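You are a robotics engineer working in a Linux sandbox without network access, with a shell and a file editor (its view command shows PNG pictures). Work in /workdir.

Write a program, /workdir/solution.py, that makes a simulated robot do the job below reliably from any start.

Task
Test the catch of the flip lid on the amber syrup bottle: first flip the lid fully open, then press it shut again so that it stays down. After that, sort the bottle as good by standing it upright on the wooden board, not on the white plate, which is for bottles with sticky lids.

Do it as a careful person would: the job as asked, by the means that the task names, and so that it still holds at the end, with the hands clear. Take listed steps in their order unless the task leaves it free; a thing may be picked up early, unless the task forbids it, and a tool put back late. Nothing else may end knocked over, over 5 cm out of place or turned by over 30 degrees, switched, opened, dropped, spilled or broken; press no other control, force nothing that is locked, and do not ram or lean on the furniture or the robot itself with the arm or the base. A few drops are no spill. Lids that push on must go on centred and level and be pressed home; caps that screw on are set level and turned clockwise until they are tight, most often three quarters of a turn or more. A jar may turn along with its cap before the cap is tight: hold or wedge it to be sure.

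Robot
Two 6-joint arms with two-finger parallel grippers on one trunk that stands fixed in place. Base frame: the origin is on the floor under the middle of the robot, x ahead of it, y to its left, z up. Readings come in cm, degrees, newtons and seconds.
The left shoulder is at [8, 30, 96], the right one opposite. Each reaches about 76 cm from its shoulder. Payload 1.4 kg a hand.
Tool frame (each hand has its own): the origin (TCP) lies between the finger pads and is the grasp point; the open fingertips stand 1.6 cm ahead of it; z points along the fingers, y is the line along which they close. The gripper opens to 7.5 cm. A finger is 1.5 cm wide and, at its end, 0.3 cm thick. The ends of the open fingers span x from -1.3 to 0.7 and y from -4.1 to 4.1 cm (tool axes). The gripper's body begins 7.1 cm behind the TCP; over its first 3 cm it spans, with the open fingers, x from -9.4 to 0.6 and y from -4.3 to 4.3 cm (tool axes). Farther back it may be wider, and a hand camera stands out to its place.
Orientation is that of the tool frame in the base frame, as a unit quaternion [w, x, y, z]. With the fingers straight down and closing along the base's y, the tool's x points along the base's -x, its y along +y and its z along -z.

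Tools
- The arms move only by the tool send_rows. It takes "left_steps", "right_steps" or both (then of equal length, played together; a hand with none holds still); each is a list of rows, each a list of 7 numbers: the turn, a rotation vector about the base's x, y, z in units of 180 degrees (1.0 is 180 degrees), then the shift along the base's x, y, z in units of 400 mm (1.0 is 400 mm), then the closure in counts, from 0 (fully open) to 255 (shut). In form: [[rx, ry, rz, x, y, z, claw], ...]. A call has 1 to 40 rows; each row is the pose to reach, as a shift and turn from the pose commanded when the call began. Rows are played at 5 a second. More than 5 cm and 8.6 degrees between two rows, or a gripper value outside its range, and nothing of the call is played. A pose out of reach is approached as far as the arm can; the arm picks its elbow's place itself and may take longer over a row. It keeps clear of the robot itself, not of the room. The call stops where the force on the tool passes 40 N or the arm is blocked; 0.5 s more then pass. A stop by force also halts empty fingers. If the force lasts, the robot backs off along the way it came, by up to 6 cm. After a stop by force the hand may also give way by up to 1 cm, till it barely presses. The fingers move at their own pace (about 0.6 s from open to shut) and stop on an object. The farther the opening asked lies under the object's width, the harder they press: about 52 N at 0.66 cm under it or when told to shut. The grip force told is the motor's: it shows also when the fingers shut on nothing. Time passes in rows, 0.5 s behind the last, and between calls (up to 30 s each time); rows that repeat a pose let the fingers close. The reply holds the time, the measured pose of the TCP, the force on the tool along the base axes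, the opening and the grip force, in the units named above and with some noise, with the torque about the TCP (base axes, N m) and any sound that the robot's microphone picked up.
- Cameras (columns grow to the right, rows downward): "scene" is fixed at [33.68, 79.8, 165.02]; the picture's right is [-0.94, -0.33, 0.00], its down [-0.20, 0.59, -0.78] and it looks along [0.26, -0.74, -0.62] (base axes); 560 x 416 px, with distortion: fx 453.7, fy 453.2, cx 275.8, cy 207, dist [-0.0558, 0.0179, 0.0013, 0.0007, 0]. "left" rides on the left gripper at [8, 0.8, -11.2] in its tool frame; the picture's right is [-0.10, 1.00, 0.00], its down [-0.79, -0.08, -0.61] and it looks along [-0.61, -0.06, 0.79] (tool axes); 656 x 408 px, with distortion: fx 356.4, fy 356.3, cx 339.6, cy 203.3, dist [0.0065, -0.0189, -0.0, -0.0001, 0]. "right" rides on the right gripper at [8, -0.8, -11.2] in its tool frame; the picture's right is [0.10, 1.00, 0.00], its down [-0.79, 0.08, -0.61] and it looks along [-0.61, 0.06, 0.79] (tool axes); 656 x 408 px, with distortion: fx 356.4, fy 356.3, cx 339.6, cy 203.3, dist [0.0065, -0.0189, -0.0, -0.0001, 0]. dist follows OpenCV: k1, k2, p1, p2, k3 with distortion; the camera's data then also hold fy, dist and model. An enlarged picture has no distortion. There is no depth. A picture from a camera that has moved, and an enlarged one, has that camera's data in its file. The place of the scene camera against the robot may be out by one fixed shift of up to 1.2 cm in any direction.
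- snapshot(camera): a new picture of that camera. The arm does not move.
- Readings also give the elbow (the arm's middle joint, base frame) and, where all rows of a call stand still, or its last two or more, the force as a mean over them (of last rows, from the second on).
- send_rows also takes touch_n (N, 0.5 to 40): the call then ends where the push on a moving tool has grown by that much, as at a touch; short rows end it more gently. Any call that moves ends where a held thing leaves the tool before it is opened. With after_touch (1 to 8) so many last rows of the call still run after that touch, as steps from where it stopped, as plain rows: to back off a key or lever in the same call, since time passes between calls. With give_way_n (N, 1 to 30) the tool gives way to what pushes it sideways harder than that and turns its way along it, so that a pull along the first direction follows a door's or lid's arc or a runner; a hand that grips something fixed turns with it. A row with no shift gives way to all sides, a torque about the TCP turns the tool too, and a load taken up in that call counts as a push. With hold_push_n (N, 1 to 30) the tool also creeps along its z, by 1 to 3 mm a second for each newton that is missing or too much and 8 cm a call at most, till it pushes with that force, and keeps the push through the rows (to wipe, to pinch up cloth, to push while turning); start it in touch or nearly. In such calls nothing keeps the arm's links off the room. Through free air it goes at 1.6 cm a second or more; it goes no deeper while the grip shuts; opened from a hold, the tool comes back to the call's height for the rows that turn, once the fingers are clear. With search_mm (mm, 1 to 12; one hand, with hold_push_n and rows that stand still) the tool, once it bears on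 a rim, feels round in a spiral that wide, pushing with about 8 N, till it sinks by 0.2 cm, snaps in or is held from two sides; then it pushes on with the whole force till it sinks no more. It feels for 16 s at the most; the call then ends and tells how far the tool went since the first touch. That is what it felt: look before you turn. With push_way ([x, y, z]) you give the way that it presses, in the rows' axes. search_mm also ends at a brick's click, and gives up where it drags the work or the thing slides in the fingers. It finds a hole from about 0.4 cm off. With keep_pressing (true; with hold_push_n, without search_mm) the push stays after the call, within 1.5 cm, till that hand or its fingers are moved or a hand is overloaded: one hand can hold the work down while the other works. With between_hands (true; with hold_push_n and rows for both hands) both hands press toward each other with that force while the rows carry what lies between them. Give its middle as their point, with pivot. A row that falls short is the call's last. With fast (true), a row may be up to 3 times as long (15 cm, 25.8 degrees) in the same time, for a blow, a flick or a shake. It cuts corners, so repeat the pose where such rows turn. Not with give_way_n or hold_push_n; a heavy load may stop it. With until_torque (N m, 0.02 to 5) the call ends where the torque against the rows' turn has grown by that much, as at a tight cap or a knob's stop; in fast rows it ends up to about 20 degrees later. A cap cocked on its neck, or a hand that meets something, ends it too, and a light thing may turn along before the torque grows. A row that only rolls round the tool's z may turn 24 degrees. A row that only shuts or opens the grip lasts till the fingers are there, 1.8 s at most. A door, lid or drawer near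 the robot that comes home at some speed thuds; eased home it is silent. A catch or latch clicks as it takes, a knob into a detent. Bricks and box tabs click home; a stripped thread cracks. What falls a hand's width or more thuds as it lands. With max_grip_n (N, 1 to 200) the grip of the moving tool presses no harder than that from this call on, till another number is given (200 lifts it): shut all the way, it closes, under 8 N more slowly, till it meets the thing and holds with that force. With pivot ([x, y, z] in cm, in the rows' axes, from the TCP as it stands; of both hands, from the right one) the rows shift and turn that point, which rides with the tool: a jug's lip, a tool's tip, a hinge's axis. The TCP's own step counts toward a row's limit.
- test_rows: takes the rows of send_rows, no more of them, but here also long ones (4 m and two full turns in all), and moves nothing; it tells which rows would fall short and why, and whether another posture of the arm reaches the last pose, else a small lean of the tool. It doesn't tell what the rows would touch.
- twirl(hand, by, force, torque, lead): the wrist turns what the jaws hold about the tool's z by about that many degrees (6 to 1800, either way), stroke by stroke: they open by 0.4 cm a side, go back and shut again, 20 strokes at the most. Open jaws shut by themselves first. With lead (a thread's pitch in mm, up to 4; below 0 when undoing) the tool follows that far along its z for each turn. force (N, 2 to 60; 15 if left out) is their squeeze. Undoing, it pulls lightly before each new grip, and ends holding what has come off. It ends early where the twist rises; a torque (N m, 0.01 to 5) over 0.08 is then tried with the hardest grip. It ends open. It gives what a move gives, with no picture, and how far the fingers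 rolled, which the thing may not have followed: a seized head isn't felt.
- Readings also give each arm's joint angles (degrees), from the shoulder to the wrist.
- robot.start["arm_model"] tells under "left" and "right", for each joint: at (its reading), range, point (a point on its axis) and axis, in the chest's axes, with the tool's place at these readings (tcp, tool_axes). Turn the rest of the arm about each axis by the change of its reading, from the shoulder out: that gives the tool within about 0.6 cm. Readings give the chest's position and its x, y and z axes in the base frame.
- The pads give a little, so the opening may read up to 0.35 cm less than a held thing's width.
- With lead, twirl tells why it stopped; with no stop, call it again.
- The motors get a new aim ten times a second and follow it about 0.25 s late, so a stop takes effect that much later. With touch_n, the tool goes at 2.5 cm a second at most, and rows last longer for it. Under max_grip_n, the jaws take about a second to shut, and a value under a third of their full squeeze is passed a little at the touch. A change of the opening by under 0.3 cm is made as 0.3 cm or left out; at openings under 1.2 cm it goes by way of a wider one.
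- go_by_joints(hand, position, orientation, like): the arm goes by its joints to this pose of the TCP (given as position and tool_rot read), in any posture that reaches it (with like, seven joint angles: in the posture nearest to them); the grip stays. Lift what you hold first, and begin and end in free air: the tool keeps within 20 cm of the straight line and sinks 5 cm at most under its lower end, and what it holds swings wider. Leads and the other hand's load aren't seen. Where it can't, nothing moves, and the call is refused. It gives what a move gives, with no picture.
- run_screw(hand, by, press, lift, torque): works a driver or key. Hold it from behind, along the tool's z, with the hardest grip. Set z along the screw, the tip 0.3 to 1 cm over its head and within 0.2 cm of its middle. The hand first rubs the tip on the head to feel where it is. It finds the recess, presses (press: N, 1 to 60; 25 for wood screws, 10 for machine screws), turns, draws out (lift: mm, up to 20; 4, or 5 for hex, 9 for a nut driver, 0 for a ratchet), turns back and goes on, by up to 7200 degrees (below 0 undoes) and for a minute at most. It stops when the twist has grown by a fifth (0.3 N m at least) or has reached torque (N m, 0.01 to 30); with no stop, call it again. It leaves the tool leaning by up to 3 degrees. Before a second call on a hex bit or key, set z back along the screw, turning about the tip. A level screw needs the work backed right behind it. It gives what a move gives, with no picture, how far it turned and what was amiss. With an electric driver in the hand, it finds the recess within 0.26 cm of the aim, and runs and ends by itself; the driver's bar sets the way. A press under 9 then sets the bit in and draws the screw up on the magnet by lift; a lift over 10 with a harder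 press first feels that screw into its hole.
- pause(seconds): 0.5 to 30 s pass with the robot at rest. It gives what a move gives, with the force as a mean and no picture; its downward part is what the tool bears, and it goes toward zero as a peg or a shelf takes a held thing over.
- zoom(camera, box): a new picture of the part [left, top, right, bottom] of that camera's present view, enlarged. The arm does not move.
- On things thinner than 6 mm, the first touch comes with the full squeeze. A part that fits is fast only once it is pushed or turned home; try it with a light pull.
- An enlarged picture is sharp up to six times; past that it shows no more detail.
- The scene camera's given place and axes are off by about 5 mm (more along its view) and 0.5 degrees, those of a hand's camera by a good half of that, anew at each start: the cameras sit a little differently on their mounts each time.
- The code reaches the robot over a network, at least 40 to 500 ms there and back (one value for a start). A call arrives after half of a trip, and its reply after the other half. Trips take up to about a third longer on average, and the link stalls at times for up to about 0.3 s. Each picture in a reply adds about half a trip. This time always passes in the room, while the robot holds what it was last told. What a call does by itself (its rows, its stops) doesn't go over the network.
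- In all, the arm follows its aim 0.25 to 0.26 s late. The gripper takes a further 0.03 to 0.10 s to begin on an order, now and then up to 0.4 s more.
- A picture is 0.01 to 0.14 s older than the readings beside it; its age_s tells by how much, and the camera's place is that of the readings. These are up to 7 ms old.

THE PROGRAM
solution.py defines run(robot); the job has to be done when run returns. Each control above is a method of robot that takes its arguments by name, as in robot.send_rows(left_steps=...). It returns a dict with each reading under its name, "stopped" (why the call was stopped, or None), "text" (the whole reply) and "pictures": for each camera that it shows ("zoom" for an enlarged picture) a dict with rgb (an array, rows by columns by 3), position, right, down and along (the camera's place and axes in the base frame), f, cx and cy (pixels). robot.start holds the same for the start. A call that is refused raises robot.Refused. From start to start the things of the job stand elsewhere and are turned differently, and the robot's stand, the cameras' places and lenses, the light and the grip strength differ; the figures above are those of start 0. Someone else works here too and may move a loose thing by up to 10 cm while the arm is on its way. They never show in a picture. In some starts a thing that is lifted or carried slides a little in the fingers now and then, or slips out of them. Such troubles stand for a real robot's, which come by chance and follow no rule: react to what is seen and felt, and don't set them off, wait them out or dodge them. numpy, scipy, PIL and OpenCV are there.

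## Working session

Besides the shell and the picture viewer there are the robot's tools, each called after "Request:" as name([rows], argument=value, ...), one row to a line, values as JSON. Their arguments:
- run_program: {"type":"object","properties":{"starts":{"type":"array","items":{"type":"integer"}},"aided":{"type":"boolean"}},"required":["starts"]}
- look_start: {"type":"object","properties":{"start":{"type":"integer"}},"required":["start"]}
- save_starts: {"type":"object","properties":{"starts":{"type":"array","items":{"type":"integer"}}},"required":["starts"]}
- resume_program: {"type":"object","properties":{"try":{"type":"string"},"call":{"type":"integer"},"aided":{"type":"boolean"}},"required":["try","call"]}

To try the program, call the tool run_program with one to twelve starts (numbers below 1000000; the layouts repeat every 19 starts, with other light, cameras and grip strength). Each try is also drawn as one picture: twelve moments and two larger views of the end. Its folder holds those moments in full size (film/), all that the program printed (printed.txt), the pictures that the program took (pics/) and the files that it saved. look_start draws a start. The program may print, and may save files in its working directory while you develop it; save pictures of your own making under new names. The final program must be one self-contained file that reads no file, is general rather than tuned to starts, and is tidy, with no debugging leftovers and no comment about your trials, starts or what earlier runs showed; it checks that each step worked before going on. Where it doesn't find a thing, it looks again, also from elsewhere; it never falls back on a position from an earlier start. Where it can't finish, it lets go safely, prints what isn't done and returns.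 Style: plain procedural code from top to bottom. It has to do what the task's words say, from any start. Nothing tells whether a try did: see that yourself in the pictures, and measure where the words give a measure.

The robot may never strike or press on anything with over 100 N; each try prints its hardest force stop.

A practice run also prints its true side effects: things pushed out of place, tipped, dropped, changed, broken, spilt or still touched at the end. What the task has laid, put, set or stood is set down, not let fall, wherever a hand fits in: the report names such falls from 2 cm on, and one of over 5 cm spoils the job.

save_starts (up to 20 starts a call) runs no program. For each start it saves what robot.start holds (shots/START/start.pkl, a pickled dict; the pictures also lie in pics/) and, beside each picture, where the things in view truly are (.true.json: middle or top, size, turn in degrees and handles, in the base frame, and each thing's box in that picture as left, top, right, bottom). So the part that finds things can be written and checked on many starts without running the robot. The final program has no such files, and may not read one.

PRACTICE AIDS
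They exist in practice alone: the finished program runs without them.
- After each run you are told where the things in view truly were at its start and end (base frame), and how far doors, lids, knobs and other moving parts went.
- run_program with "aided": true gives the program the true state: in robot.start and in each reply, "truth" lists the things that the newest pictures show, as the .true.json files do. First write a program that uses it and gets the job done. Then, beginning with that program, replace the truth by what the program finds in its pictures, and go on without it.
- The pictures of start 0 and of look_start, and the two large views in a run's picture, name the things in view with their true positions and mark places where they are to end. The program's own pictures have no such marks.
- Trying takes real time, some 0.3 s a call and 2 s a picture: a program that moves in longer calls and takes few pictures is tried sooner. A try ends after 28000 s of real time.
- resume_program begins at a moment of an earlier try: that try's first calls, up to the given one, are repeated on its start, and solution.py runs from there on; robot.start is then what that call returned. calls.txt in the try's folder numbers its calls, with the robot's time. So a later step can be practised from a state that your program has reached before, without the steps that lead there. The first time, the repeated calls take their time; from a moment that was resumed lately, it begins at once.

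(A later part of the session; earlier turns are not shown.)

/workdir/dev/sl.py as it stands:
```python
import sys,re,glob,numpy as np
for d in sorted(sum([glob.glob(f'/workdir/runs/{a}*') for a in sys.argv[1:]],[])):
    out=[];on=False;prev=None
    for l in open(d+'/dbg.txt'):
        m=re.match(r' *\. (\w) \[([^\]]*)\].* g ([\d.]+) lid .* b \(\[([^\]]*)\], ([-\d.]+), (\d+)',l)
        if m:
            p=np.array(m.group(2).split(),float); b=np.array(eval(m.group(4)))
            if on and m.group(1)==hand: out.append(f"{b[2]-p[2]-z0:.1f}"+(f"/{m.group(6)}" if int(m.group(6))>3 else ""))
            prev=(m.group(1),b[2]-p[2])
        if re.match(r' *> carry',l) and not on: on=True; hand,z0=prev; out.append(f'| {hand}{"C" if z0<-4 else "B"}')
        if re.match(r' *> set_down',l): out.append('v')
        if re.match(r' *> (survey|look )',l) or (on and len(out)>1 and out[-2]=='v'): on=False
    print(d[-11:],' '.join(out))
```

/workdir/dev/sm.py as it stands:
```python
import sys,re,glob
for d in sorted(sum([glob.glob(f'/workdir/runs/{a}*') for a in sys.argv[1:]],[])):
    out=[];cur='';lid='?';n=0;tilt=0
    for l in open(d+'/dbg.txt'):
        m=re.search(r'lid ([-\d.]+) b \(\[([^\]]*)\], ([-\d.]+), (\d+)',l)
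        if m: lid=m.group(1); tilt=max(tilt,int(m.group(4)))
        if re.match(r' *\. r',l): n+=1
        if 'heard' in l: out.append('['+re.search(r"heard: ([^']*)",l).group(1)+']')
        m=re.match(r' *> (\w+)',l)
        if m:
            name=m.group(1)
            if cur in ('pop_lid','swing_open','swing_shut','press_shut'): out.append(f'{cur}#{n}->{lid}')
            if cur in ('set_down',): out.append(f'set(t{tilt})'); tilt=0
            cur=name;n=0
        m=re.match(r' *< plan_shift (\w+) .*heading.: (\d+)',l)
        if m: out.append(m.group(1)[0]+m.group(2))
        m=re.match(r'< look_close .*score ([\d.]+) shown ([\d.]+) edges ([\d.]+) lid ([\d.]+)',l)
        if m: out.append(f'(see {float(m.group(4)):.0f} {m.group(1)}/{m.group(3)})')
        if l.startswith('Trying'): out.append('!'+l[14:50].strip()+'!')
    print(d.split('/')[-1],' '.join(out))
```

```bash
cd /workdir/dev; cat mk.sh; python3 sm.py 021 2>&1 | tail -60; python3 sl.py 021 2>&1 | tail -40
```

```text
cd /workdir/dev
cat p0_head.py p1_bottle.py p1b_flat.py p2_arm.py p3_task.py > final.py
if [ "$1" = final ]; then cp final.py ../solution.py; else cat final.py dbg.py > ../solution.py; fi
021_start69 l0 !the bottle stands elsewhere now! r90 set(t2) (see 0 0.81/0.65) (see 0 0.90/0.68) (see 0 0.81/0.64) pop_lid#16->89.0 (see 70 0.80/0.63) swing_open#10->150.0 (see 148 0.89/0.65) swing_shut#5->4.7 [click] press_shut#9->-0.0 (see 0 0.89/0.71) set(t3)
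021_start77 l180 set(t6) r180 set(t4) r90 set(t2) (see 0 0.86/0.70) (see 0 0.95/0.74) (see 0 0.87/0.71) pop_lid#17->115.9 (see 150 0.88/0.73) swing_open#9->150.0 (see 148 0.94/0.74) swing_shut#6->5.3 [click] press_shut#12->-0.0 (see 0 0.93/0.73) set(t3)
021_start78 l0 set(t2) (see 0 0.88/0.72) (see 0 0.93/0.66) (see 0 0.90/0.70) pop_lid#12->60.9 (see 70 0.89/0.68) swing_open#11->150.0 (see 150 0.92/0.70) swing_shut#5->4.5 [click] press_shut#9->-0.0 (see 0 0.92/0.68) set(t2)
021_start79 r90 set(t2) (see 0 0.87/0.70) (see 0 0.92/0.72) (see 0 0.88/0.70) pop_lid#11->60.0 (see 56 0.87/0.66) swing_open#10->150.0 (see 148 0.90/0.67) swing_shut#5->4.3 [click] press_shut#8->-0.0 (see 0 0.92/0.70) set(t3)
021_start80 l76 set(t6) (see 0 0.88/0.67) (see 0 0.93/0.69) (see 0 0.84/0.65) pop_lid#12->67.4 (see 68 0.83/0.68) swing_open#10->150.0 (see 148 0.92/0.67) swing_shut#5->4.4 [click] press_shut#9->-0.0 (see 0 0.92/0.68) set(t4)
021_start81 r90 set(t2) (see 0 0.82/0.70) (see 0 0.88/0.67) (see 0 0.79/0.67) pop_lid#15->85.6 (see 70 0.79/0.68) swing_open#9->150.0 (see 148 0.87/0.61) swing_shut#5->4.9 [click] press_shut#11->-0.0 (see 0 0.89/0.67) set(t3)
021_start82 l76 set(t4) (see 0 0.90/0.71) (see 0 0.94/0.69) (see 0 0.91/0.68) pop_lid#12->58.0 (see 50 0.90/0.68) swing_open#9->150.0 (see 150 0.93/0.68) swing_shut#5->4.7 [click] press_shut#9->-0.0 (see 0 0.93/0.66) set(t3)
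021_start83 r256 !stopped in row 11 (right hand): the! r270 set(t2) r180 !the bottle has slid in the fingers! r180 !the bottle has slid in the fingers! l118 !stopped in row 9 (left hand): the he! l104 !stopped in row 9 (left hand): the he! r180 set(t4) r90 set(t1) (see 0 0.88/0.73) (see 0 0.94/0.74) (see 0 0.90/0.74) pop_lid#13->67.1 (see 74 0.89/0.71) swing_open#10->150.0 (see 148 0.92/0.70) swing_shut#5->4.7 [click] press_shut#9->-0.0 (see 0 0.92/0.70) set(t2)
021_start84 l0 set(t1) (see 0 0.88/0.71) (see 0 0.92/0.65) (see 0 0.87/0.68) pop_lid#13->56.0 (see 62 0.87/0.68) swing_open#11->150.0 (see 150 0.90/0.61) swing_shut#5->3.9 [click] press_shut#9->-0.0 (see 0 0.91/0.66) !the bottle has slid in the fingers! set(t5)
021_start85 l0 set(t5) (see 0 0.86/0.65) (see 0 0.94/0.67) (see 0 0.87/0.65) pop_lid#13->63.8 (see 74 0.87/0.68) swing_open#10->150.0 (see 148 0.92/0.66) swing_shut#5->3.9 [click] press_shut#8->-0.0 (see 0 0.92/0.73) set(t4)
021_start86 l0 set(t4) (see 0 0.82/0.67) (see 0 0.89/0.68) (see 0 0.82/0.67) pop_lid#16->107.7 (see 150 0.80/0.63) swing_open#10->150.0 (see 150 0.88/0.65) swing_shut#5->5.2 [click] press_shut#12->-0.0 (see 0 0.88/0.67) set(t4)
021_start87 r90 set(t2) (see 0 0.80/0.67) (see 0 0.90/0.71) (see 0 0.81/0.72) pop_lid#14->98.2 (see 84 0.80/0.64) swing_open#10->150.0 (see 150 0.87/0.67) swing_shut#6->5.1 [click] press_shut#10->-0.0 (see 0 0.90/0.71) !the bottle has slid in the fingers! set(t2)
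021_start69 | rC -0.2 -0.2 -0.2 -0.3 -0.2 -0.3 -0.3 -0.3 v 0.0 | lB -0.2 -0.2 -0.1 -0.1 -0.1 -0.1 -0.1 -0.0 0.0 0.0 0.1 0.1 v 0.3
021_start77 | lB -0.2 -0.6/4 -0.6 -0.6 -0.5/5 -0.5/4 -0.1/6 v 0.1/6 | rB -0.0 0.2 0.2 0.0 -0.5/4 v -0.4 | rC -0.1 0.2 v 0.3 | lB -0.2 -0.2 -0.2 -0.3 -0.2 -0.2 -0.1 -0.2 -0.1 v 0.1
021_start78 | lB -0.2 -0.2 -0.2 -0.3 -0.2 -0.2 -0.3 v -0.2 | lB -0.1 -0.2 -0.2 -0.0 -0.0 -0.0 0.0 0.1 0.2 0.2 0.2 v 0.4
021_start79 | rC -0.2 -0.2 -0.2 v 0.0 | lB -0.1 -0.1 -0.1 -0.1 -0.1 -0.1 -0.2 -0.1 -0.0 -0.1 -0.0 -0.1 v 0.1
021_start80 | lC -0.2 -0.3 -0.2 -0.2/4 -0.2/6 -0.1/6 v 0.1/6 | lB -0.2 -0.1 -0.1 -0.1 -0.1 -0.1 -0.1 -0.1 -0.1/4 v 0.1
021_start81 | rC -0.1 -0.1 -0.3 -0.3 -0.4 v -0.2 | lB -0.1 -0.1 -0.2 -0.2 -0.2 -0.0 -0.2 -0.1 -0.0 -0.0 v 0.1
021_start82 | lC -0.2 -0.1 -0.3 -0.3 -0.1 0.1/4 v 0.2/4 | lB -0.1 -0.1 -0.3 -0.2 -0.2 -0.3 -0.3 -0.3 -0.3 v -0.0
021_start83 | rC -5.4 -5.7 -7.6 -7.6 -5.7 | rC -0.3 -0.2 -0.2 -0.3 -0.2 -0.2 -0.1 0.0 0.1 v 0.3 | rB -3.8/4 -3.7/4 -3.8 -3.7 -3.8 -4.8 -13.3 -11.0 | rB -4.2/4 -4.1 -4.2 -4.2 -4.3 -4.9 -13.3 -10.8 | lC -5.7 -6.8 -7.5 -7.5 -4.4 | lC -4.8 -5.9 -7.2 -7.2 -4.5 | rB -0.1 -0.0 0.1 0.3 0.7 v 0.8 | rC -0.0 -0.1 v 0.0 | lB -0.3 -0.1 -0.1 -0.1 -0.2 -0.2 -0.2 -0.3 -0.4 v 0.0
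021_start84 | lB -0.2 -0.2 -0.2 -0.1 -0.2 -0.2 v -0.1 | lB -5.5 -5.3 -5.4 -5.4 -5.5 -6.7 -14.2 -11.5 | lB -0.2 -0.2 -0.2 -0.1 -0.1 -0.0 -0.1 -0.3 -0.2 -0.3 -0.2 -0.3 -0.3 -0.3 -0.4/5 -0.5/4 -0.4/4 -0.4/5 -0.3 -0.4 v -0.2
021_start85 | lB -0.2 -0.2 -0.1 -0.1 -0.2 -0.2 -0.2 -0.1 -0.0 -0.1 0.0 0.0/4 v 0.3/5 | lB -0.1 -0.1 -0.0 -0.0 -0.0 0.0 -0.0 0.1 0.0 0.0 0.0/4 -0.1 v 0.2/4
021_start86 | lB -0.3 -0.3 -0.3 -0.3/4 v -0.1 | lB -0.1 -0.1 -0.2 -0.1 -0.2 -0.2 -0.3 -0.2 -0.3 -0.2/4 -0.3 v -0.0
021_start87 | rC -0.2 -0.2 -0.3 -0.3 -0.4 -0.4 v -0.2 | lB -0.2 -0.2 -0.2 -0.2 -0.2 -0.0 -0.1 0.0 0.0 0.0 0.1 0.3 -4.7 -4.5 -4.6 -4.3 -4.2 -5.1 -11.1 -8.1 | lB -0.2 -0.2 -0.2 v 0.1
```

```bash
cd /workdir/dev; wc p0_head.py p1_bottle.py p1b_flat.py p2_arm.py p3_task.py dbg.py; cat p0_head.py p1_bottle.py
```

```text
  132   817  5528 p0_head.py
  261  1919 12973 p1_bottle.py
   53   415  3211 p1b_flat.py
  239  1534 11168 p2_arm.py
  449  2623 20796 p3_task.py
   63   437  3499 dbg.py
 1197  7745 57175 total
import numpy as np
import cv2
from scipy.ndimage import map_coordinates
from scipy.optimize import least_squares
from scipy.spatial.transform import Rotation

UP = np.array([0.0, 0.0, 1.0])
COUNTER_Z = 89.0
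BOARD_HALVES, BOARD_HEIGHT, PLATE_RADIUS = np.array([15.0, 10.0]), 2.2, 10.0
CELL = 0.5
GRID = np.stack(np.meshgrid(np.arange(15, 105, CELL), np.arange(-70, 70, CELL), indexing="ij"), -1)
STIFFNESS = np.array([8000.0, 8000.0, 8000.0, 8000.0, 1000.0, 1000.0, 1000.0])  # of the joints, N cm per radian

# The bottle in its own axes (cm): origin under its middle, x along the hinge, the tab toward -y.
# Rows of the profiles: height, half width, half depth, squareness of the cross-section.
BODY_PROFILE = [[0, 2.9, 1.55, 2.55], [0, 3.28, 1.95, 2.55], [0.12, 3.44, 2.15, 2.55], [0.4, 3.58, 2.27, 2.55],
                [10.1, 3.6, 2.28, 2.55], [10.6, 3.53, 2.21, 2.55], [11.2, 3.36, 2.06, 2.65], [12, 2.97, 1.8, 2.65],
                [13, 2.47, 1.74, 2.45], [14, 1.97, 1.76, 2.25], [14.6, 1.67, 1.64, 2], [15.38, 1.53, 1.53, 2],
                [15.4, 1.8, 1.8, 2], [15.45, 1.84, 1.84, 2], [16.6, 1.84, 1.84, 2], [16.62, 1.7, 1.7, 2]]
LID_PROFILE = [[16.66, 1.5, 1.5, 2], [16.66, 1.78, 1.78, 2], [16.7, 1.82, 1.82, 2], [17.45, 1.82, 1.82, 2],
               [17.56, 1.77, 1.77, 2], [17.6, 1.66, 1.66, 2], [17.6, 1.4, 1.4, 2]]
# White patches of the labels: side (-1 is the tab's), left, right, bottom, top.
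LABELS = [(-1, -2.52, 2.52, 7.5, 9.1), (-1, -3.05, 3.05, 5.85, 6.65), (-1, 0.0, 3.05, 1.6, 2.2), (1, -2.72, 2.72, 2.05, 7.7)]
HINGE = np.array([0.0, 1.9, 16.7])
TAB = np.array([[x, y, z] for x in (-0.7, 0.7) for y in (-2.28, -1.7) for z in (16.87, 17.15)])
WEIGHT = 3.4

SIDE = {"left": 1, "right": -1}
TRAVEL_Z, HOVER = COUNTER_Z + 24, 2.5
WORK_SPOT = np.array([47.0, -6.0])
# The ends of the shut fingers in tool axes: their middle, the corner of the straight side and of the sloped side.
TIP, STRAIGHT_CORNER, SLOPED_CORNER = (0, 0, 1.62), (0.6, 0, 1.62), (-0.7, 0, 1.62)
# Ways to grip the bottle: the fingers' heading in its axes and pitch, how high, how far short of its axis, the width there.
BODY_GRIPS = [{"heading": h, "pitch": 18, "height": 9.7, "short": 0.5, "width": 4.5} for h in (0, 180)]
STEADYING_GRIP = dict(BODY_GRIPS[0], pitch=15, height=9.2, short=2.0)
CAP_GRIPS = [{"heading": h + k, "pitch": 6, "height": 15.8, "short": 0.0, "width": 3.7}
             for h in (90, 270) for k in (0, -14, 14, -28, 28)]
# Where the right hand looks at the lid from: its fingertips' place and its heading, in the bottle's axes.
FAR, FRONT, BESIDE = ((2.5, -9, 16.5), 125), ((1, -4.5, 16.5), 125), ((6, -2, 18), 146)


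# ---------------------------------------------------------------- geometry

def unit(v):
    v = np.asarray(v, float)
    return v / np.linalg.norm(v)


def spin(rotvec):
    return cv2.Rodrigues(np.asarray(rotvec, float))[0]


def rotvec(R):
    return Rotation.from_matrix(R).as_rotvec()


def turn(axis, degrees):
    return spin(unit(axis) * np.radians(degrees))


def degrees_between(A, B):
    return np.degrees(np.linalg.norm(rotvec(A @ B.T)))


def swing(a, b):
    """The least turn that takes the direction a to the direction b."""
    axis = np.cross(unit(a), unit(b))
    return spin(axis * np.arccos(np.clip(unit(a) @ unit(b), -1, 1)) / (np.linalg.norm(axis) + 1e-12))


def wrap(degrees):
    return (degrees + 180.0) % 360.0 - 180.0


def bearing(v):
    return np.degrees(np.arctan2(v[1], v[0]))


def level(heading):
    return np.array([np.cos(np.radians(heading)), np.sin(np.radians(heading)), 0.0])


def shoulder(hand, z=0.0):
    """The point at this height on the upright axis that an arm swings round."""
    return np.array([6.0, 30.0 * SIDE[hand], z])


def outward(hand, p):
    """The heading from a hand's shoulder to a place."""
    return bearing(p[:2] - shoulder(hand)[:2])


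def tool_axes(heading, pitch, roll=0.0):
    """The tool's axes with the fingers along `heading` and `pitch` degrees below level."""
    return turn(UP, heading) @ turn([0, 1, 0], pitch - 90) @ np.diag([-1.0, 1.0, -1.0]) @ turn(UP, roll)


def pose_at(bottle, point, heading, pitch, roll=0.0, part=(0, 0, 0)):
    """The tool's pose that puts its `part` at `point`; the point and the heading are in the bottle's axes."""
    R = bottle["R"] @ tool_axes(heading, pitch, roll)
    return bottle["p"] + bottle["R"] @ point - R @ part, R


def upright(xy, z, yaw):
    return {"p": np.r_[xy, z], "R": turn(UP, yaw)}


def yaw_of(bottle):
    return bearing(bottle["R"][:, 0])


def project(pic, points):
    d = np.asarray(points, float) - pic["position"]
    depth = np.maximum(d @ pic["along"], 1.0)
    x, y = np.clip(d @ pic["right"] / depth, -1.5, 1.5), np.clip(d @ pic["down"] / depth, -1.5, 1.5)
    if "dist" in pic:
        k1, k2, p1, p2, k3 = pic["dist"]
        r2 = x * x + y * y
        s = 1 + r2 * (k1 + r2 * (k2 + r2 * k3))
        x, y = x * s + 2 * p1 * x * y + p2 * (r2 + 2 * x * x), y * s + p1 * (r2 + 2 * y * y) + 2 * p2 * x * y
    return np.stack([pic["f"] * x + pic["cx"], pic.get("fy", pic["f"]) * y + pic["cy"]], -1)


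def ray(pic, pixel):
    K = np.array([[pic["f"], 0, pic["cx"]], [0, pic.get("fy", pic["f"]), pic["cy"]], [0, 0, 1.0]])
    x, y = cv2.undistortPoints(np.array([[pixel]], float), K, np.array(pic.get("dist", np.zeros(5)), float)).ravel()
    return unit(pic["along"] + x * pic["right"] + y * pic["down"])


def sample(image, pixels, outside=np.nan):
    return map_coordinates(image, [pixels[..., 1], pixels[..., 0]], order=1, cval=outside)


# ---------------------------------------------------------------- seeing the bottle

def shell(profile):
    """Rings of surface points along a profile, with their normals."""
    profile = np.array(profile, float)
    rows = [profile[0]]
    for a, b in zip(profile[:-1], profile[1:]):
        n = int(max(1, np.ceil((b[0] - a[0]) / 0.25)))
        rows += [a + (b - a) * k / n for k in range(1, n + 1)]
    z, a, b, n = [v[:, None] for v in np.array(rows).T]
    t = np.radians(np.arange(0, 360, 5.0))
    r = (np.abs(np.cos(t)) ** n + np.abs(np.sin(t)) ** n) ** (-1 / n)
    points = np.stack([a * r * np.cos(t), b * r * np.sin(t), z + 0 * r], -1)
    normals = np.cross(np.roll(points, -1, 1) - np.roll(points, 1, 1), np.gradient(points, axis=0))
    return points, normals / np.linalg.norm(normals, axis=-1, keepdims=True)


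def on_label(points, margin):
    x, y, z = np.moveaxis(points, -1, 0)
    hit = np.zeros(x.shape, bool)
    for side, left, right, bottom, top in LABELS:
        hit |= (y * side > 0) & (x > left - margin) & (x < right + margin) & (z > bottom - margin) & (z < top + margin)
    return hit


def on_face(side, x, z):
    return np.stack([x, side * 2.28 * (1 - np.abs(x / 3.59) ** 2.55) ** (1 / 2.55), z], -1)


def face_normals(side, x):
    normals = side * np.cross(UP, on_face(side, x + 0.02, 0 * x) - on_face(side, x - 0.02, 0 * x))
    return normals / np.linalg.norm(normals, axis=-1, keepdims=True)


def label_borders():
    """Points on the borders of the two large white patches, the same a little inward, and their normals."""
    parts = []
    for side, left, right, bottom, top in (LABELS[0], LABELS[3]):
        spots = [(x, z, dx, 0) for x, dx in ((left, 0.05), (right, -0.05)) for z in np.arange(bottom + 0.3, top - 0.2, 0.15)]
        spots += [(x, z, 0, dz) for z, dz in ((bottom, 0.05), (top, -0.05)) for x in np.arange(left + 0.3, right - 0.2, 0.4)]
        x, z, dx, dz = np.array(spots).T
        parts.append([on_face(side, x, z), on_face(side, x + dx, z + dz), face_normals(side, x)])
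    return np.concatenate(parts, axis=1)


BODY, LID, BORDERS = shell(BODY_PROFILE), shell(LID_PROFILE), label_borders()


def swung(points, angle):
    """Points of the lid when it is open by `angle` degrees."""
    return (points - HINGE) @ turn([-1, 0, 0], angle).T + HINGE


def prepare(pic):
    """Adds to a picture how amber each pixel is, and where dark things such as the grippers may cover the bottle."""
    pic = dict(pic)
    c = cv2.GaussianBlur(pic["rgb"].astype(np.float32), (0, 0), 0.7) + 3.0
    green, blue = c[..., 1] / c[..., 0], c[..., 2] / c[..., 0]
    pic["amber"] = (np.clip((0.42 - blue) / 0.16, 0, 1) * np.clip((green - 0.42) / 0.08, 0, 1)
                    * np.clip((1.0 - green) / 0.1, 0, 1) * np.clip((c[..., 0] - 30) / 25, 0, 1))
    dark = ((c.max(-1) < 75) & (pic["amber"] < 0.5)).astype(np.uint8)
    pic["dark"] = pic["cover"] = cv2.morphologyEx(dark, cv2.MORPH_OPEN, np.ones((9, 9), np.uint8)).astype(np.float32)
    pic["evidence"] = (2 * pic["amber"] - 1) * (1 - pic["dark"])
    pic["planes"] = [cv2.GaussianBlur(np.sqrt(pic["rgb"][..., i] + 8.0), (0, 0), 0.6) for i in range(3)]
    return pic


def painted(pic, solids):
    mask = np.zeros(pic["amber"].shape, np.uint8)
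    for solid in solids:
        pixels = np.round(project(pic, solid.reshape(-1, 3)) * 16).astype(np.int32)
        cv2.fillConvexPoly(mask, cv2.convexHull(pixels), 1, shift=4)
    return mask


def lid_solids(p, R, angle):
    return [] if angle is None else [swung(part, angle) @ R.T + p for part in (LID[0], TAB)]


def silhouette(pic, p, R, angle):
    rings = BODY[0][:, ::2] @ R.T + p
    return painted(pic, [rings[i:i + 2] for i in range(len(rings) - 1)] + lid_solids(p, R, angle))


def rim(pic, points, normals, mask):
    """Which points of a shell lie on the silhouette's border, and the outward directions there."""
    view = points - pic["position"]
    facing = (normals * view).sum(-1) / np.linalg.norm(view, axis=-1)
    grazing = np.zeros(facing.shape, bool)
    for axis, shift in ((0, 1), (0, -1), (1, 1), (1, -1)):
        beside = np.roll(facing, shift, axis)
        flips = (facing * beside <= 0) & (np.abs(facing) <= np.abs(beside))
        if axis == 0:
            flips[min(shift, 0)] = False
        grazing |= flips
    pixels = project(pic, points[grazing])
    out = project(pic, points[grazing] + 0.05 * normals[grazing]) - pixels
    out /= np.linalg.norm(out, axis=1, keepdims=True) + 1e-9
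    free = sample(mask.astype(np.float32), pixels + 2.2 * out, 1.0) < 0.5
    grazing[grazing] = free
    return grazing, out[free]


def edge_odds(pic, pixels, out, offsets, glint):
    """For offsets along each outward direction: how much the picture there looks like the amber's border."""
    pad = 2 * (glint + 4)
    s = np.arange(offsets[0] - pad / 2, offsets[-1] + pad / 2 + 0.01, 0.5)
    line = pixels[:, None] + out[:, None] * s[:, None]
    amber = sample(pic["amber"], line, 0.0)
    colour = np.stack([sample(plane, line, 0.0) for plane in pic["planes"]], -1)
    hidden = sample(pic["cover"], line, 1.0)
    k = np.arange(pad, len(s) - pad)
    slope = np.linalg.norm(np.roll(colour, -2, 1) - np.roll(colour, 2, 1), axis=-1)
    crest = (slope[:, k] / (np.max([slope[:, k + i] for i in range(-4, 5)], 0) + 1e-6)) ** 8
    inside, outside = amber[:, k - 3] + amber[:, k - 6], amber[:, k + 4] + amber[:, k + 7]
    near = np.max([amber[:, k - i] for i in range(2, pad, 2)], 0)
    odds = crest * np.tanh(slope[:, k] / 1.2) * (1 - outside / 2) * (0.15 + 0.25 * inside + 0.35 * near)
    return odds * (1 - hidden[:, k + 6])


def expected(pic, p, R, angle):
    """The bottle as it should look: 1 where amber, -1 on the labels' white, -0.5 just around it."""
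    mask = silhouette(pic, p, R, angle)
    width = 2 * max(3, int(0.6 * pic["f"] / np.linalg.norm(p + 9 * UP - pic["position"]))) + 1
    image = np.where(mask, 1.0, -0.5 * cv2.dilate(mask, np.ones((width, width), np.uint8))).astype(np.float32)
    for side, left, right, bottom, top in LABELS:
        x = np.linspace(left, right, 25)
        low, high = (on_face(side, x, z + 0 * x) @ R.T + p for z in (bottom, top))
        facing = (face_normals(side, x) @ R.T * (pic["position"] - low)).sum(-1) > 0
        if facing.sum() > 1:
            border = project(pic, np.vstack([low[facing], high[facing][::-1]]))
            cv2.fillPoly(image, [np.round(border * 16).astype(np.int32)], -1.0 if top - bottom > 1 else 0.0, shift=4)
    return image


def likeness(pic, p, R, angle):
    """How well the picture shows the bottle so placed (1 at best), and what share of it is in sight."""
    image = expected(pic, p, R, angle)
    score = (image * pic["evidence"]).sum() / ((np.abs(image) * (1 - pic["dark"])).sum() + 1e-6)
    return score, 1 - sample(pic["dark"], project(pic, BODY[0][:, ::6] @ R.T + p), 1.0).mean()


def slide_onto(pic, p, R, angle, reach):
    """Shifts the model across the view, by up to `reach` cm, to where it matches the picture best."""
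    image = expected(pic, p, R, angle)
    x, y, w, h = cv2.boundingRect((image != 0).astype(np.uint8))
    if w == 0:
        return p
    scale = pic["f"] / max((p + 9 * UP - pic["position"]) @ pic["along"], 8.0)
    m = int(reach * scale) + 1
    match = cv2.matchTemplate(np.pad(pic["evidence"], m)[y:y + h + 2 * m, x:x + w + 2 * m], image[y:y + h, x:x + w], cv2.TM_CCORR)
    du, dv = np.array(cv2.minMaxLoc(match)[3]) - m
    return p + (du * pic["right"] + dv * pic["down"]) / scale


def model_edges(pic, p, R, angle):
    """The model's points that should show as edges, and their directions away from the amber."""
    mask = silhouette(pic, p, R, angle)
    chosen, out = rim(pic, BODY[0] @ R.T + p, BODY[1] @ R.T, mask)
    keep = ~on_label(BODY[0][chosen], 0.3) & ((BODY[0][chosen][:, 2] < 16.3) | (angle is not None))
    points, out = [BODY[0][chosen][keep]], [out[keep]]
    if angle is not None:
        lid = swung(LID[0], angle)
        chosen, lid_out = rim(pic, lid @ R.T + p, LID[1] @ (R @ turn([-1, 0, 0], angle)).T, mask)
        points.append(lid[chosen])
        out.append(lid_out)
    view = pic["position"] - (BORDERS[0] @ R.T + p)
    shown = (BORDERS[2] @ R.T * view).sum(-1) > 0.3 * np.linalg.norm(view, axis=-1)
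    inward = project(pic, BORDERS[1][shown] @ R.T + p) - project(pic, BORDERS[0][shown] @ R.T + p)
    points.append(BORDERS[0][shown])
    out.append(inward / (np.linalg.norm(inward, axis=1, keepdims=True) + 1e-9))
    return np.vstack(points), np.vstack(out)


def fit_bottle(pic, p, R, angle, reaches, prior):
    """Draws the model onto the picture's edges, from `reaches` cm off. With angle None the lid is left out."""
    for reach in reaches:
        if reach > 1:
            p, reach = slide_onto(pic, p, R, angle, reach), 0.8
        points, out = model_edges(pic, p, R, angle)
        if len(points) < 30:
            return None
        middle = p + 9 * R[:, 2]
        scale = pic["f"] / max((middle - pic["position"]) @ pic["along"], 8.0)
        offsets = np.arange(-1, 1.001, 0.5 / np.ceil(reach * scale + 2)) * np.ceil(reach * scale + 2)
        pixels = project(pic, points @ R.T + p)
        odds = edge_odds(pic, pixels, out, offsets, int(0.25 * scale))

        def placed(x):
            dR = spin(x[3:] / 10)
            return middle + dR @ (p - middle) + x[:3], dR @ R

        def shifts(x):
            q, S = placed(x)
            return np.r_[((project(pic, points @ S.T + q) - pixels) * out).sum(1), prior(q, S)]

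        n, x, now = len(points), np.zeros(6), shifts(np.zeros(6))
        J = np.array([(shifts(0.01 * e) - now) / 0.01 for e in np.eye(6)]).T
        for blur in np.geomspace(max(reach * scale / 1.5, 0.8), max(reach * scale / 5, 0.8), 12):
            at = now + J @ x
            pull = odds ** (1 + (blur > 3)) * np.exp(-0.5 * ((offsets - at[:n, None]) / blur) ** 2)
            support = pull.sum(1)
            weight = np.r_[support / (support + 0.4) / (2 + 0.5 * blur) ** 2, np.ones(len(now) - n)]
            miss = np.r_[pull @ offsets / (support + 1e-9), np.zeros(len(now) - n)] - at
            x = x + np.linalg.solve(J.T @ (J * weight[:, None]) + 0.05 * np.eye(6), J.T @ (weight * miss))
        p, R = placed(x)
    score, shown = likeness(pic, p, R, angle)
    in_sight = sample(pic["dark"], pixels + 3 * out, 1.0) < 0.5
    return {"p": p, "R": R, "score": score, "shown": shown, "edges": (support / (support + 0.4)) @ in_sight / (in_sight.sum() + 5)}


def amber_blobs(pic):
    mask = cv2.morphologyEx((pic["amber"] > 0.6).astype(np.uint8), cv2.MORPH_OPEN, np.ones((3, 3), np.uint8))
    count, labels, stats, _ = cv2.connectedComponentsWithStats(mask)
    largest = sorted(range(1, count), key=lambda i: -stats[i, 4])[:4]
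    return [np.argwhere(labels == i)[:, ::-1].astype(float) for i in largest if stats[i, 4] >= 60]


def standing(pivot, foot_z, lean_deg, foot_cm):
    """Expects an upright bottle at a known height, seen by a camera that may be turned wrongly about `pivot`."""
    def prior(p, R):
        foot = pivot + swing(R[:, 2], UP) @ (p - pivot)
        return np.r_[np.degrees(R[:2, 2]) / lean_deg, (foot[2] - foot_z) / foot_cm]
    return prior


def sound(fit):
    return bool(fit) and fit["score"] > 0.62 and fit["edges"] > 0.5


def search_bottle(pic, angle, prior):
    """Looks for the upright bottle anywhere in the picture."""
    best = None
    for blob in amber_blobs(pic):
        way = ray(pic, blob.mean(0))
        up = unit(project(pic, pic["position"] + 50 * way + UP) - project(pic, pic["position"] + 50 * way))
        height = blob @ up
        top = ray(pic, blob[height > height.max() - 0.08 * np.ptp(height)].mean(0))
        span = np.ptp(height) * (way @ pic["along"]) ** 1.5 / pic["f"]
        ranges = [(17.6 * np.hypot(*way[:2]) + 4.5 * abs(way[2])) / max(span, 1e-3)]
        if top[2] < -0.2:
            ranges.append((COUNTER_Z + 17.4 - pic["position"][2]) / top[2])
        for distance in ranges:
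            p = pic["position"] + top * distance * (way[:2] @ way[:2] / (top[:2] @ top[:2]) if distance == ranges[0] else 1) ** 0.5 - 17.2 * UP
            if not (20 < p[0] < 100 and abs(p[1]) < 70 and abs(p[2] - COUNTER_Z) < 12):
                continue
            for yaw in range(0, 360, 45):
                fit = fit_bottle(pic, p, turn(UP, yaw), angle, (3, 1.1, 0.3), prior)
                if fit and (best is None or fit["score"] * fit["shown"] ** 0.1 > best["score"] * best["shown"] ** 0.1):
                    best = fit
        if best and best["score"] > 0.65:
            break
    return best and fit_bottle(pic, best["p"], best["R"], angle, (0.4, 0.2), prior)


def lid_angle(pic, p, R):
    """By how many degrees the lid stands open on the bottle so placed."""
    evidence = pic["evidence"] * (1 - silhouette(pic, p, R, None))
    angles = np.arange(0, 151, 2.0)
    return angles[np.argmax([(evidence * painted(pic, lid_solids(p, R, angle))).sum() for angle in angles])]
```

```bash
cd /workdir/dev; cat p1b_flat.py p2_arm.py
```

```text
# ---------------------------------------------------------------- seeing the counter, the board and the plate

def top_view(pic):
    """The picture laid out on GRID: where it shows the speckled counter, the wood and the white china."""
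    points = np.dstack([GRID, np.full(GRID.shape[:2], COUNTER_Z + 0.65 * BOARD_HEIGHT)])
    colour = np.dstack([sample(pic["rgb"][..., i].astype(np.float32), project(pic, points)) for i in range(3)])
    seen = np.isfinite(colour[..., 0]) & ((points - pic["position"]) @ pic["along"] > 5)
    colour = np.log(np.nan_to_num(colour) + 10)
    fine = cv2.GaussianBlur(colour[..., 1], (0, 0), 0.5) - cv2.medianBlur(colour[..., 1], 5)
    rough = cv2.medianBlur(cv2.blur(np.abs(fine), (3, 3)), 5)
    speckled, smooth = seen & (rough > 0.04), seen & (rough < 0.03)
    if speckled.any():
        colour = cv2.medianBlur(colour, 3) - np.median(colour[speckled], axis=0)
    light, red, blue = colour[..., 1], colour[..., 0] - colour[..., 1], colour[..., 2] - colour[..., 1]
    plain = (np.abs(cv2.blur(light, (7, 7))) < 0.45) & (np.abs(cv2.blur(blue, (5, 5))) < 0.15)
    return {"counter": cv2.morphologyEx((speckled & plain).astype(np.uint8), cv2.MORPH_OPEN, np.ones((5, 5), np.uint8)) > 0,
            "board": smooth & (np.abs(red - 0.1) < 0.055) & (np.abs(blue + 0.11) < 0.1) & (np.abs(light - 0.2) < 0.55),
            "plate": smooth & (red < -0.05) & (blue > 0.14) & (light > 0.3)}


def outside(flat, xy):
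    """How far points lie outside the board's or the plate's outline; below zero within it."""
    d = np.abs((xy - flat["xy"]) @ turn(UP, flat["yaw"])[:2, :2])
    if flat["name"] == "plate":
        return np.linalg.norm(d, axis=-1) - PLATE_RADIUS
    d = d - BOARD_HALVES
    return np.linalg.norm(np.maximum(d, 0), axis=-1) + np.minimum(d.max(-1), 0)


def find_flat(view, name):
    """The best place for the board's or the plate's outline in a top view, or None if too little of it shows."""
    thing, counter = view[name].astype(np.float32), view["counter"].astype(np.float32)
    line = np.arange(-22, 22.1, CELL)
    patch = np.stack(np.meshgrid(line, line, indexing="ij"), -1)
    best = None
    for yaw in range(0, 180 if name == "board" else 1, 4):
        gap = outside({"name": name, "xy": np.zeros(2), "yaw": yaw}, patch)
        inner, ring = (gap < 0).astype(np.float32), ((gap > 0.5) & (gap < 3.5)).astype(np.float32)
        match = cv2.filter2D(thing - counter, -1, inner - 0.6 * ring, borderType=cv2.BORDER_CONSTANT)
        at = np.unravel_index(np.argmax(match * (GRID[..., 0] > 38)), match.shape)
        if best is None or match[at] > best["match"]:
            best = {"name": name, "xy": GRID[at], "yaw": yaw, "match": match[at]}
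    gap = outside(best, GRID)
    shown = thing[gap < 0].sum() / inner.sum()
    framed = counter[(gap > 0.5) & (gap < 3.5)].sum() / ring.sum()
    return dict(best, sure=shown > 0.55) if shown > 0.25 and framed > 0.12 and counter[gap < -1.5].mean() < 0.12 else None


def front_edge(view):
    """The x at which the counter begins."""
    share = view["counter"][:, np.abs(GRID[0, :, 1]) < 30].mean(1)
    return GRID[np.argmax(cv2.blur(share, (1, 9)).ravel() > 0.3 * np.percentile(share, 85)), 0, 0]

# ---------------------------------------------------------------- the arms

class Trouble(Exception):
    """A step did not work out."""


def read_pose(reply, hand):
    w, x, y, z = reply[hand + "_tool_rot"]
    return np.array(reply[hand + "_position"], float), Rotation.from_quat([x, y, z, w]).as_matrix()


def forward(job, hand, angles):
    """The tool's pose and the joints' places at these joint angles."""
    model = job["robot"].start["arm_model"][hand]
    R, t, joints = np.eye(3), np.array(job["robot"].start["chest position"], float), []
    for point, axis, at, angle in zip(np.array(model["point"]), np.array(model["axis"]), model["at"], angles):
        joints.append((R @ point + t, R @ axis))
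        step = spin(axis * np.radians(angle - at))
        t, R = t + R @ (point - step @ point), R @ step
    return R @ model["tcp"] + t, R @ np.array(model["tool_axes"]).T, np.array(joints)


def solve(job, hand, p, R):
    """The joint angles for this pose of the tool, or None."""
    angles = np.array([-SIDE[hand] * outward(hand, p), 15, 0, 90, 20, 90, 0])
    for _ in range(30):
        q, S, joints = forward(job, hand, angles)
        miss = np.r_[p - q, 20 * rotvec(R @ S.T)]
        if np.linalg.norm(miss) < 0.05:
            return angles
        J = np.radians(np.hstack([np.cross(joints[:, 1], q - joints[:, 0]), 20 * joints[:, 1]]).T)
        change = J.T @ np.linalg.solve(J @ J.T + 1e-4 * np.eye(6), miss)
        angles = angles + change * min(1, 25 / np.abs(change).max())
    return None


def slack(job, hand, pose):
    """By how many degrees the joints stay inside their ranges, and the elbow bent, at this pose."""
    angles = solve(job, hand, *pose)
    if angles is None:
        return -99.0
    low, high = np.array(job["robot"].start["arm_model"][hand]["range"]).T
    return min(np.minimum(angles - low, high - angles)[high > low].min(), angles[3] - 20)


def tool_pose(job, hand):
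    """The tool's pose as read, with the lean put right that its camera has shown."""
    p, R = read_pose(job["reply"], hand)
    return p, job["lean"][hand] @ R


def aim_for(job, hand, pose, force=None, part=(0, 0, 0)):
    """Where to aim the springy joints so that the tool stands at `pose` while its `part` presses with `force`."""
    p, R = pose[0], job["lean"][hand].T @ pose[1]
    if force is not None:
        angles = solve(job, hand, p, R)
        if angles is None:
            raise Trouble(f"the {hand} arm cannot reach so far")
        q, S, joints = forward(job, hand, angles)
        torques = np.cross(joints[:, 1], q + S @ part - joints[:, 0]) @ force
        bent_q, bent_S, _ = forward(job, hand, angles + np.degrees(torques / STIFFNESS))
        p, R = p + bent_q - q, bent_S @ S.T @ R
    shift, twist = job["trim"][hand]
    return p + shift, twist @ R


def raised(pose, height):
    return pose[0] + height * UP, pose[1]


def blend(a, b, share):
    return a[0] + share * (b[0] - a[0]), spin(share * rotvec(b[1] @ a[1].T)) @ a[1]


def steps_between(a, b, step, turn_step):
    return int(np.ceil(max(np.linalg.norm(b[0] - a[0]) / step, degrees_between(a[1], b[1]) / turn_step, 0.5)))


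def drive(job, legs, step=3.0, turn_step=7.0, **options):
    """Leads the aims in straight lines through the legs; each leg holds an aim for one hand or for both."""
    rows, here = [], job["aim"]
    for leg in legs:
        n = max(steps_between(here[hand], leg[hand], step, turn_step) for hand in leg)
        rows += [{hand: blend(here[hand], leg[hand], k / n) for hand in leg} for k in range(1, n + 1)]
        here = leg
    for first in range(0, len(rows), 40):
        part, steps = rows[first:first + 40], {}
        for hand in here:
            p, R = job["aim"][hand]
            steps[hand + "_steps"] = [[*(rotvec(row[hand][1] @ R.T) / np.pi).tolist(), *((row[hand][0] - p) / 40).tolist(),
                                       job["claw"][hand]] for row in part]
        job["reply"] = reply = job["robot"].send_rows(**steps, **options)
        job["aim"].update(part[-1])
        job["clicked"] |= "click" in reply["text"]
        if reply["stopped"]:
            job["aim"] = {hand: read_pose(reply, hand) for hand in SIDE}
            raise Trouble(reply["stopped"])
        if "out of reach" in reply["text"]:
            job["aim"].update({hand: read_pose(reply, hand) for hand in here})
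            raise Trouble("a pose is out of reach")


def move(job, hand, poses, force=None, part=(0, 0, 0), **options):
    drive(job, [{hand: aim_for(job, hand, pose, force, part)} for pose in poses], **options)


def settle(job, hand, pose, within=0.15, **options):
    """Goes to a pose in free air, and trims the aim until the soft joints have really brought the tool there."""
    for _ in range(4):
        move(job, hand, [pose], **options)
        p, R = tool_pose(job, hand)
        miss, twist_miss = pose[0] - p, rotvec(pose[1] @ R.T)
        if np.linalg.norm(miss) < within and np.degrees(np.linalg.norm(twist_miss)) < 8 * within:
            return
        shift, twist = job["trim"][hand]
        if np.linalg.norm(shift + miss) > 2.2:
            raise Trouble(f"something holds the {hand} hand back")
        job["trim"][hand] = shift + 0.8 * miss, spin(0.8 * twist_miss) @ twist


def set_gap(job, hand, gap):
    job["claw"][hand] = int(np.clip(255 * (1 - gap / 7.5), 0, 255))
    drive(job, [{hand: job["aim"][hand]}] * 2, max_grip_n=45)


def open_fingers(job, hand):
    if job["claw"][hand]:
        set_gap(job, hand, 7.5)


def travel(job, hand, pose):
    """Goes to a pose through free air, turning the joints evenly, so that none of them meets its end on the way."""
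    start, end = np.array(job["reply"][hand + "_joint angles"]), solve(job, hand, *pose)
    way = [] if end is None else [forward(job, hand, start + k / 4 * (end - start))[:2] for k in (1, 2, 3)]
    drive(job, [{hand: aim} for aim in way + [pose]], step=3.5, turn_step=8)


def aloft(hand, pose):
    """A pose above this one from which the hand can travel over everything on the counter."""
    straight, base = outward(hand, pose[0]), shoulder(hand, TRAVEL_Z)
    p = base + min(np.linalg.norm((pose[0] - base)[:2]), 46) * level(straight)
    return p, tool_axes(straight + 0.4 * wrap(bearing(pose[1][:, 2]) - straight), 42)


def park(job, hand, inward=0.0):
    """Takes a hand that is in free air to its side, from where its camera overlooks the counter."""
    job["trim"][hand], job["lean"][hand] = (np.zeros(3), np.eye(3)), np.eye(3)
    pose = np.array([28, SIDE[hand] * (30 - inward), COUNTER_Z + 21]), tool_axes(-SIDE[hand] * (20 + inward / 4), 58)
    if np.linalg.norm(pose[0] - job["aim"][hand][0]) > 1:
        travel(job, hand, pose)


# ---------------------------------------------------------------- the hands' cameras

def finger_outline():
    """Points of the open fingers' outline in tool axes, and the direction in which it runs on from each."""
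    outer = [(0.6, y, z) for z, y in ((1.5, 4.04), (1, 4.14), (0.5, 4.23), (0, 4.32), (-0.5, 4.4), (-1, 4.5), (-1.5, 4.68), (-2, 4.89))]
    inner = [(-0.7 - 0.87 * (1.6 - z), 3.79 + max(0, -0.055 * z), z) for z in np.arange(1.5, -2.1, -0.5)]
    points = np.array(outer + inner + [(0.2, 3.76, 1.6), (-0.3, 3.76, 1.6)] + [(0.55, y, 1.63) for y in (3.84, 3.87, 3.9)])
    ways = np.array([(0, -0.25, 1)] * 8 + [(-0.87, 0, -1)] * 8 + [(-1, 0, 0)] * 2 + [(0, -1, 0)] * 3)
    return np.vstack([points, points * [1, -1, 1]]), np.vstack([ways, ways * [-1, 1, -1]])


def mount_error(pic, p, R):
    """How far the camera sits off its given place, in tool axes, judged by where it shows the open fingers."""
    points, ways = finger_outline()
    along = project(pic, (points + 0.02 * ways) @ R.T + p) - project(pic, points @ R.T + p)
    out = along[:, ::-1] * [-1, 1] / np.linalg.norm(along, axis=1, keepdims=True)
    grey = cv2.GaussianBlur(pic["rgb"].mean(-1).astype(np.float32), (0, 0), 0.8)
    best = np.zeros(3)
    for span, step, side in ((1.05, 0.07, 2.5), (0.15, 0.015, 1.2)):
        line = np.arange(-span, span + 1e-6, step)
        shifts = best + np.stack(np.meshgrid(line, line, line), -1).reshape(-1, 3)
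        pixels = project(pic, (points - shifts[:, None]) @ R.T + p)
        contrast = sample(grey, pixels + side * out, 0.0) - sample(grey, pixels - side * out, 0.0)
        best = shifts[np.argmax(np.tanh(contrast / 80).mean(1))]
    return best


def picture(job, camera):
    pic = prepare(job["robot"].snapshot(camera=camera)["pictures"][camera])
    if camera in SIDE:
        tcp, R = read_pose(job["reply"], camera)
        pic["position"] = pic["position"] + R @ job["mount"][camera]
        pic = turned(pic, job["lean"][camera], tcp)
    return pic


def turned(pic, R, pivot):
    """The same picture, taken to come from a camera that is turned by R about `pivot`."""
    return dict(pic, position=pivot + R @ (pic["position"] - pivot), **{way: R @ pic[way] for way in ("right", "down", "along")})


def levelled(pic, fit, foot):
    """The picture with its camera so placed that the bottle in it stands upright at `foot`."""
    pic = turned(pic, swing(fit["R"][:, 2], UP), fit["p"])
    return dict(pic, position=pic["position"] + foot - fit["p"])


def righted(job, hand, pic, fit):
    """Learns from the upright bottle how the hand truly leans, and returns the bottle with that put right."""
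    tcp, lean = read_pose(job["reply"], hand)[0], swing(fit["R"][:, 2], UP)
    job["lean"][hand] = lean @ job["lean"][hand]
    return dict(fit, p=tcp + lean @ (fit["p"] - tcp), R=lean @ fit["R"], lid=lid_angle(pic, fit["p"], fit["R"]))


def near(bottle, degrees, cm):
    """Expects the bottle about as it was last known."""
    def prior(p, R):
        return np.r_[np.degrees(rotvec(R @ bottle["R"].T)) / degrees, (p - bottle["p"] + 12 * (R - bottle["R"])[:, 2]) / cm]
    return prior


def look(job, hand, bottle):
    """Measures the standing bottle with a hand's camera from where all of it shows."""
    pic = picture(job, hand)
    prior = standing(read_pose(job["reply"], hand)[0], bottle["p"][2], 4.0, 1.0)
    fit, other_way = (fit_bottle(pic, bottle["p"], bottle["R"] @ turn(UP, yaw), job["lid"], (4, 1.1, 0.5, 0.2), prior)
                      for yaw in (0, 180))
    if fit and other_way and other_way["score"] > fit["score"] + 0.01:
        fit = other_way
    if not sound(fit):
        fit = search_bottle(pic, job["lid"], prior)
    if not sound(fit) or np.degrees(np.arccos(fit["R"][2, 2])) > 10:
        raise Trouble("the bottle is not standing where it was")
    return righted(job, hand, pic, fit)


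def fit_near(job, pic, bottle, reach, prior):
    """The bottle in a picture that may hide a part of it, if it is within `reach` of where it is expected."""
    fit = fit_bottle(pic, bottle["p"], bottle["R"], job["lid"], (reach, 1.1, 0.5, 0.2), prior)
    return fit if fit and fit["score"] > 0.5 and fit["edges"] > 0.42 else None


def look_close(job, hand, pic, bottle, reach, prior):
    """Measures the standing bottle in a picture from near by; None if it does not show there."""
    fit = fit_near(job, pic, bottle, reach, prior)
    return fit and righted(job, hand, pic, fit)
```

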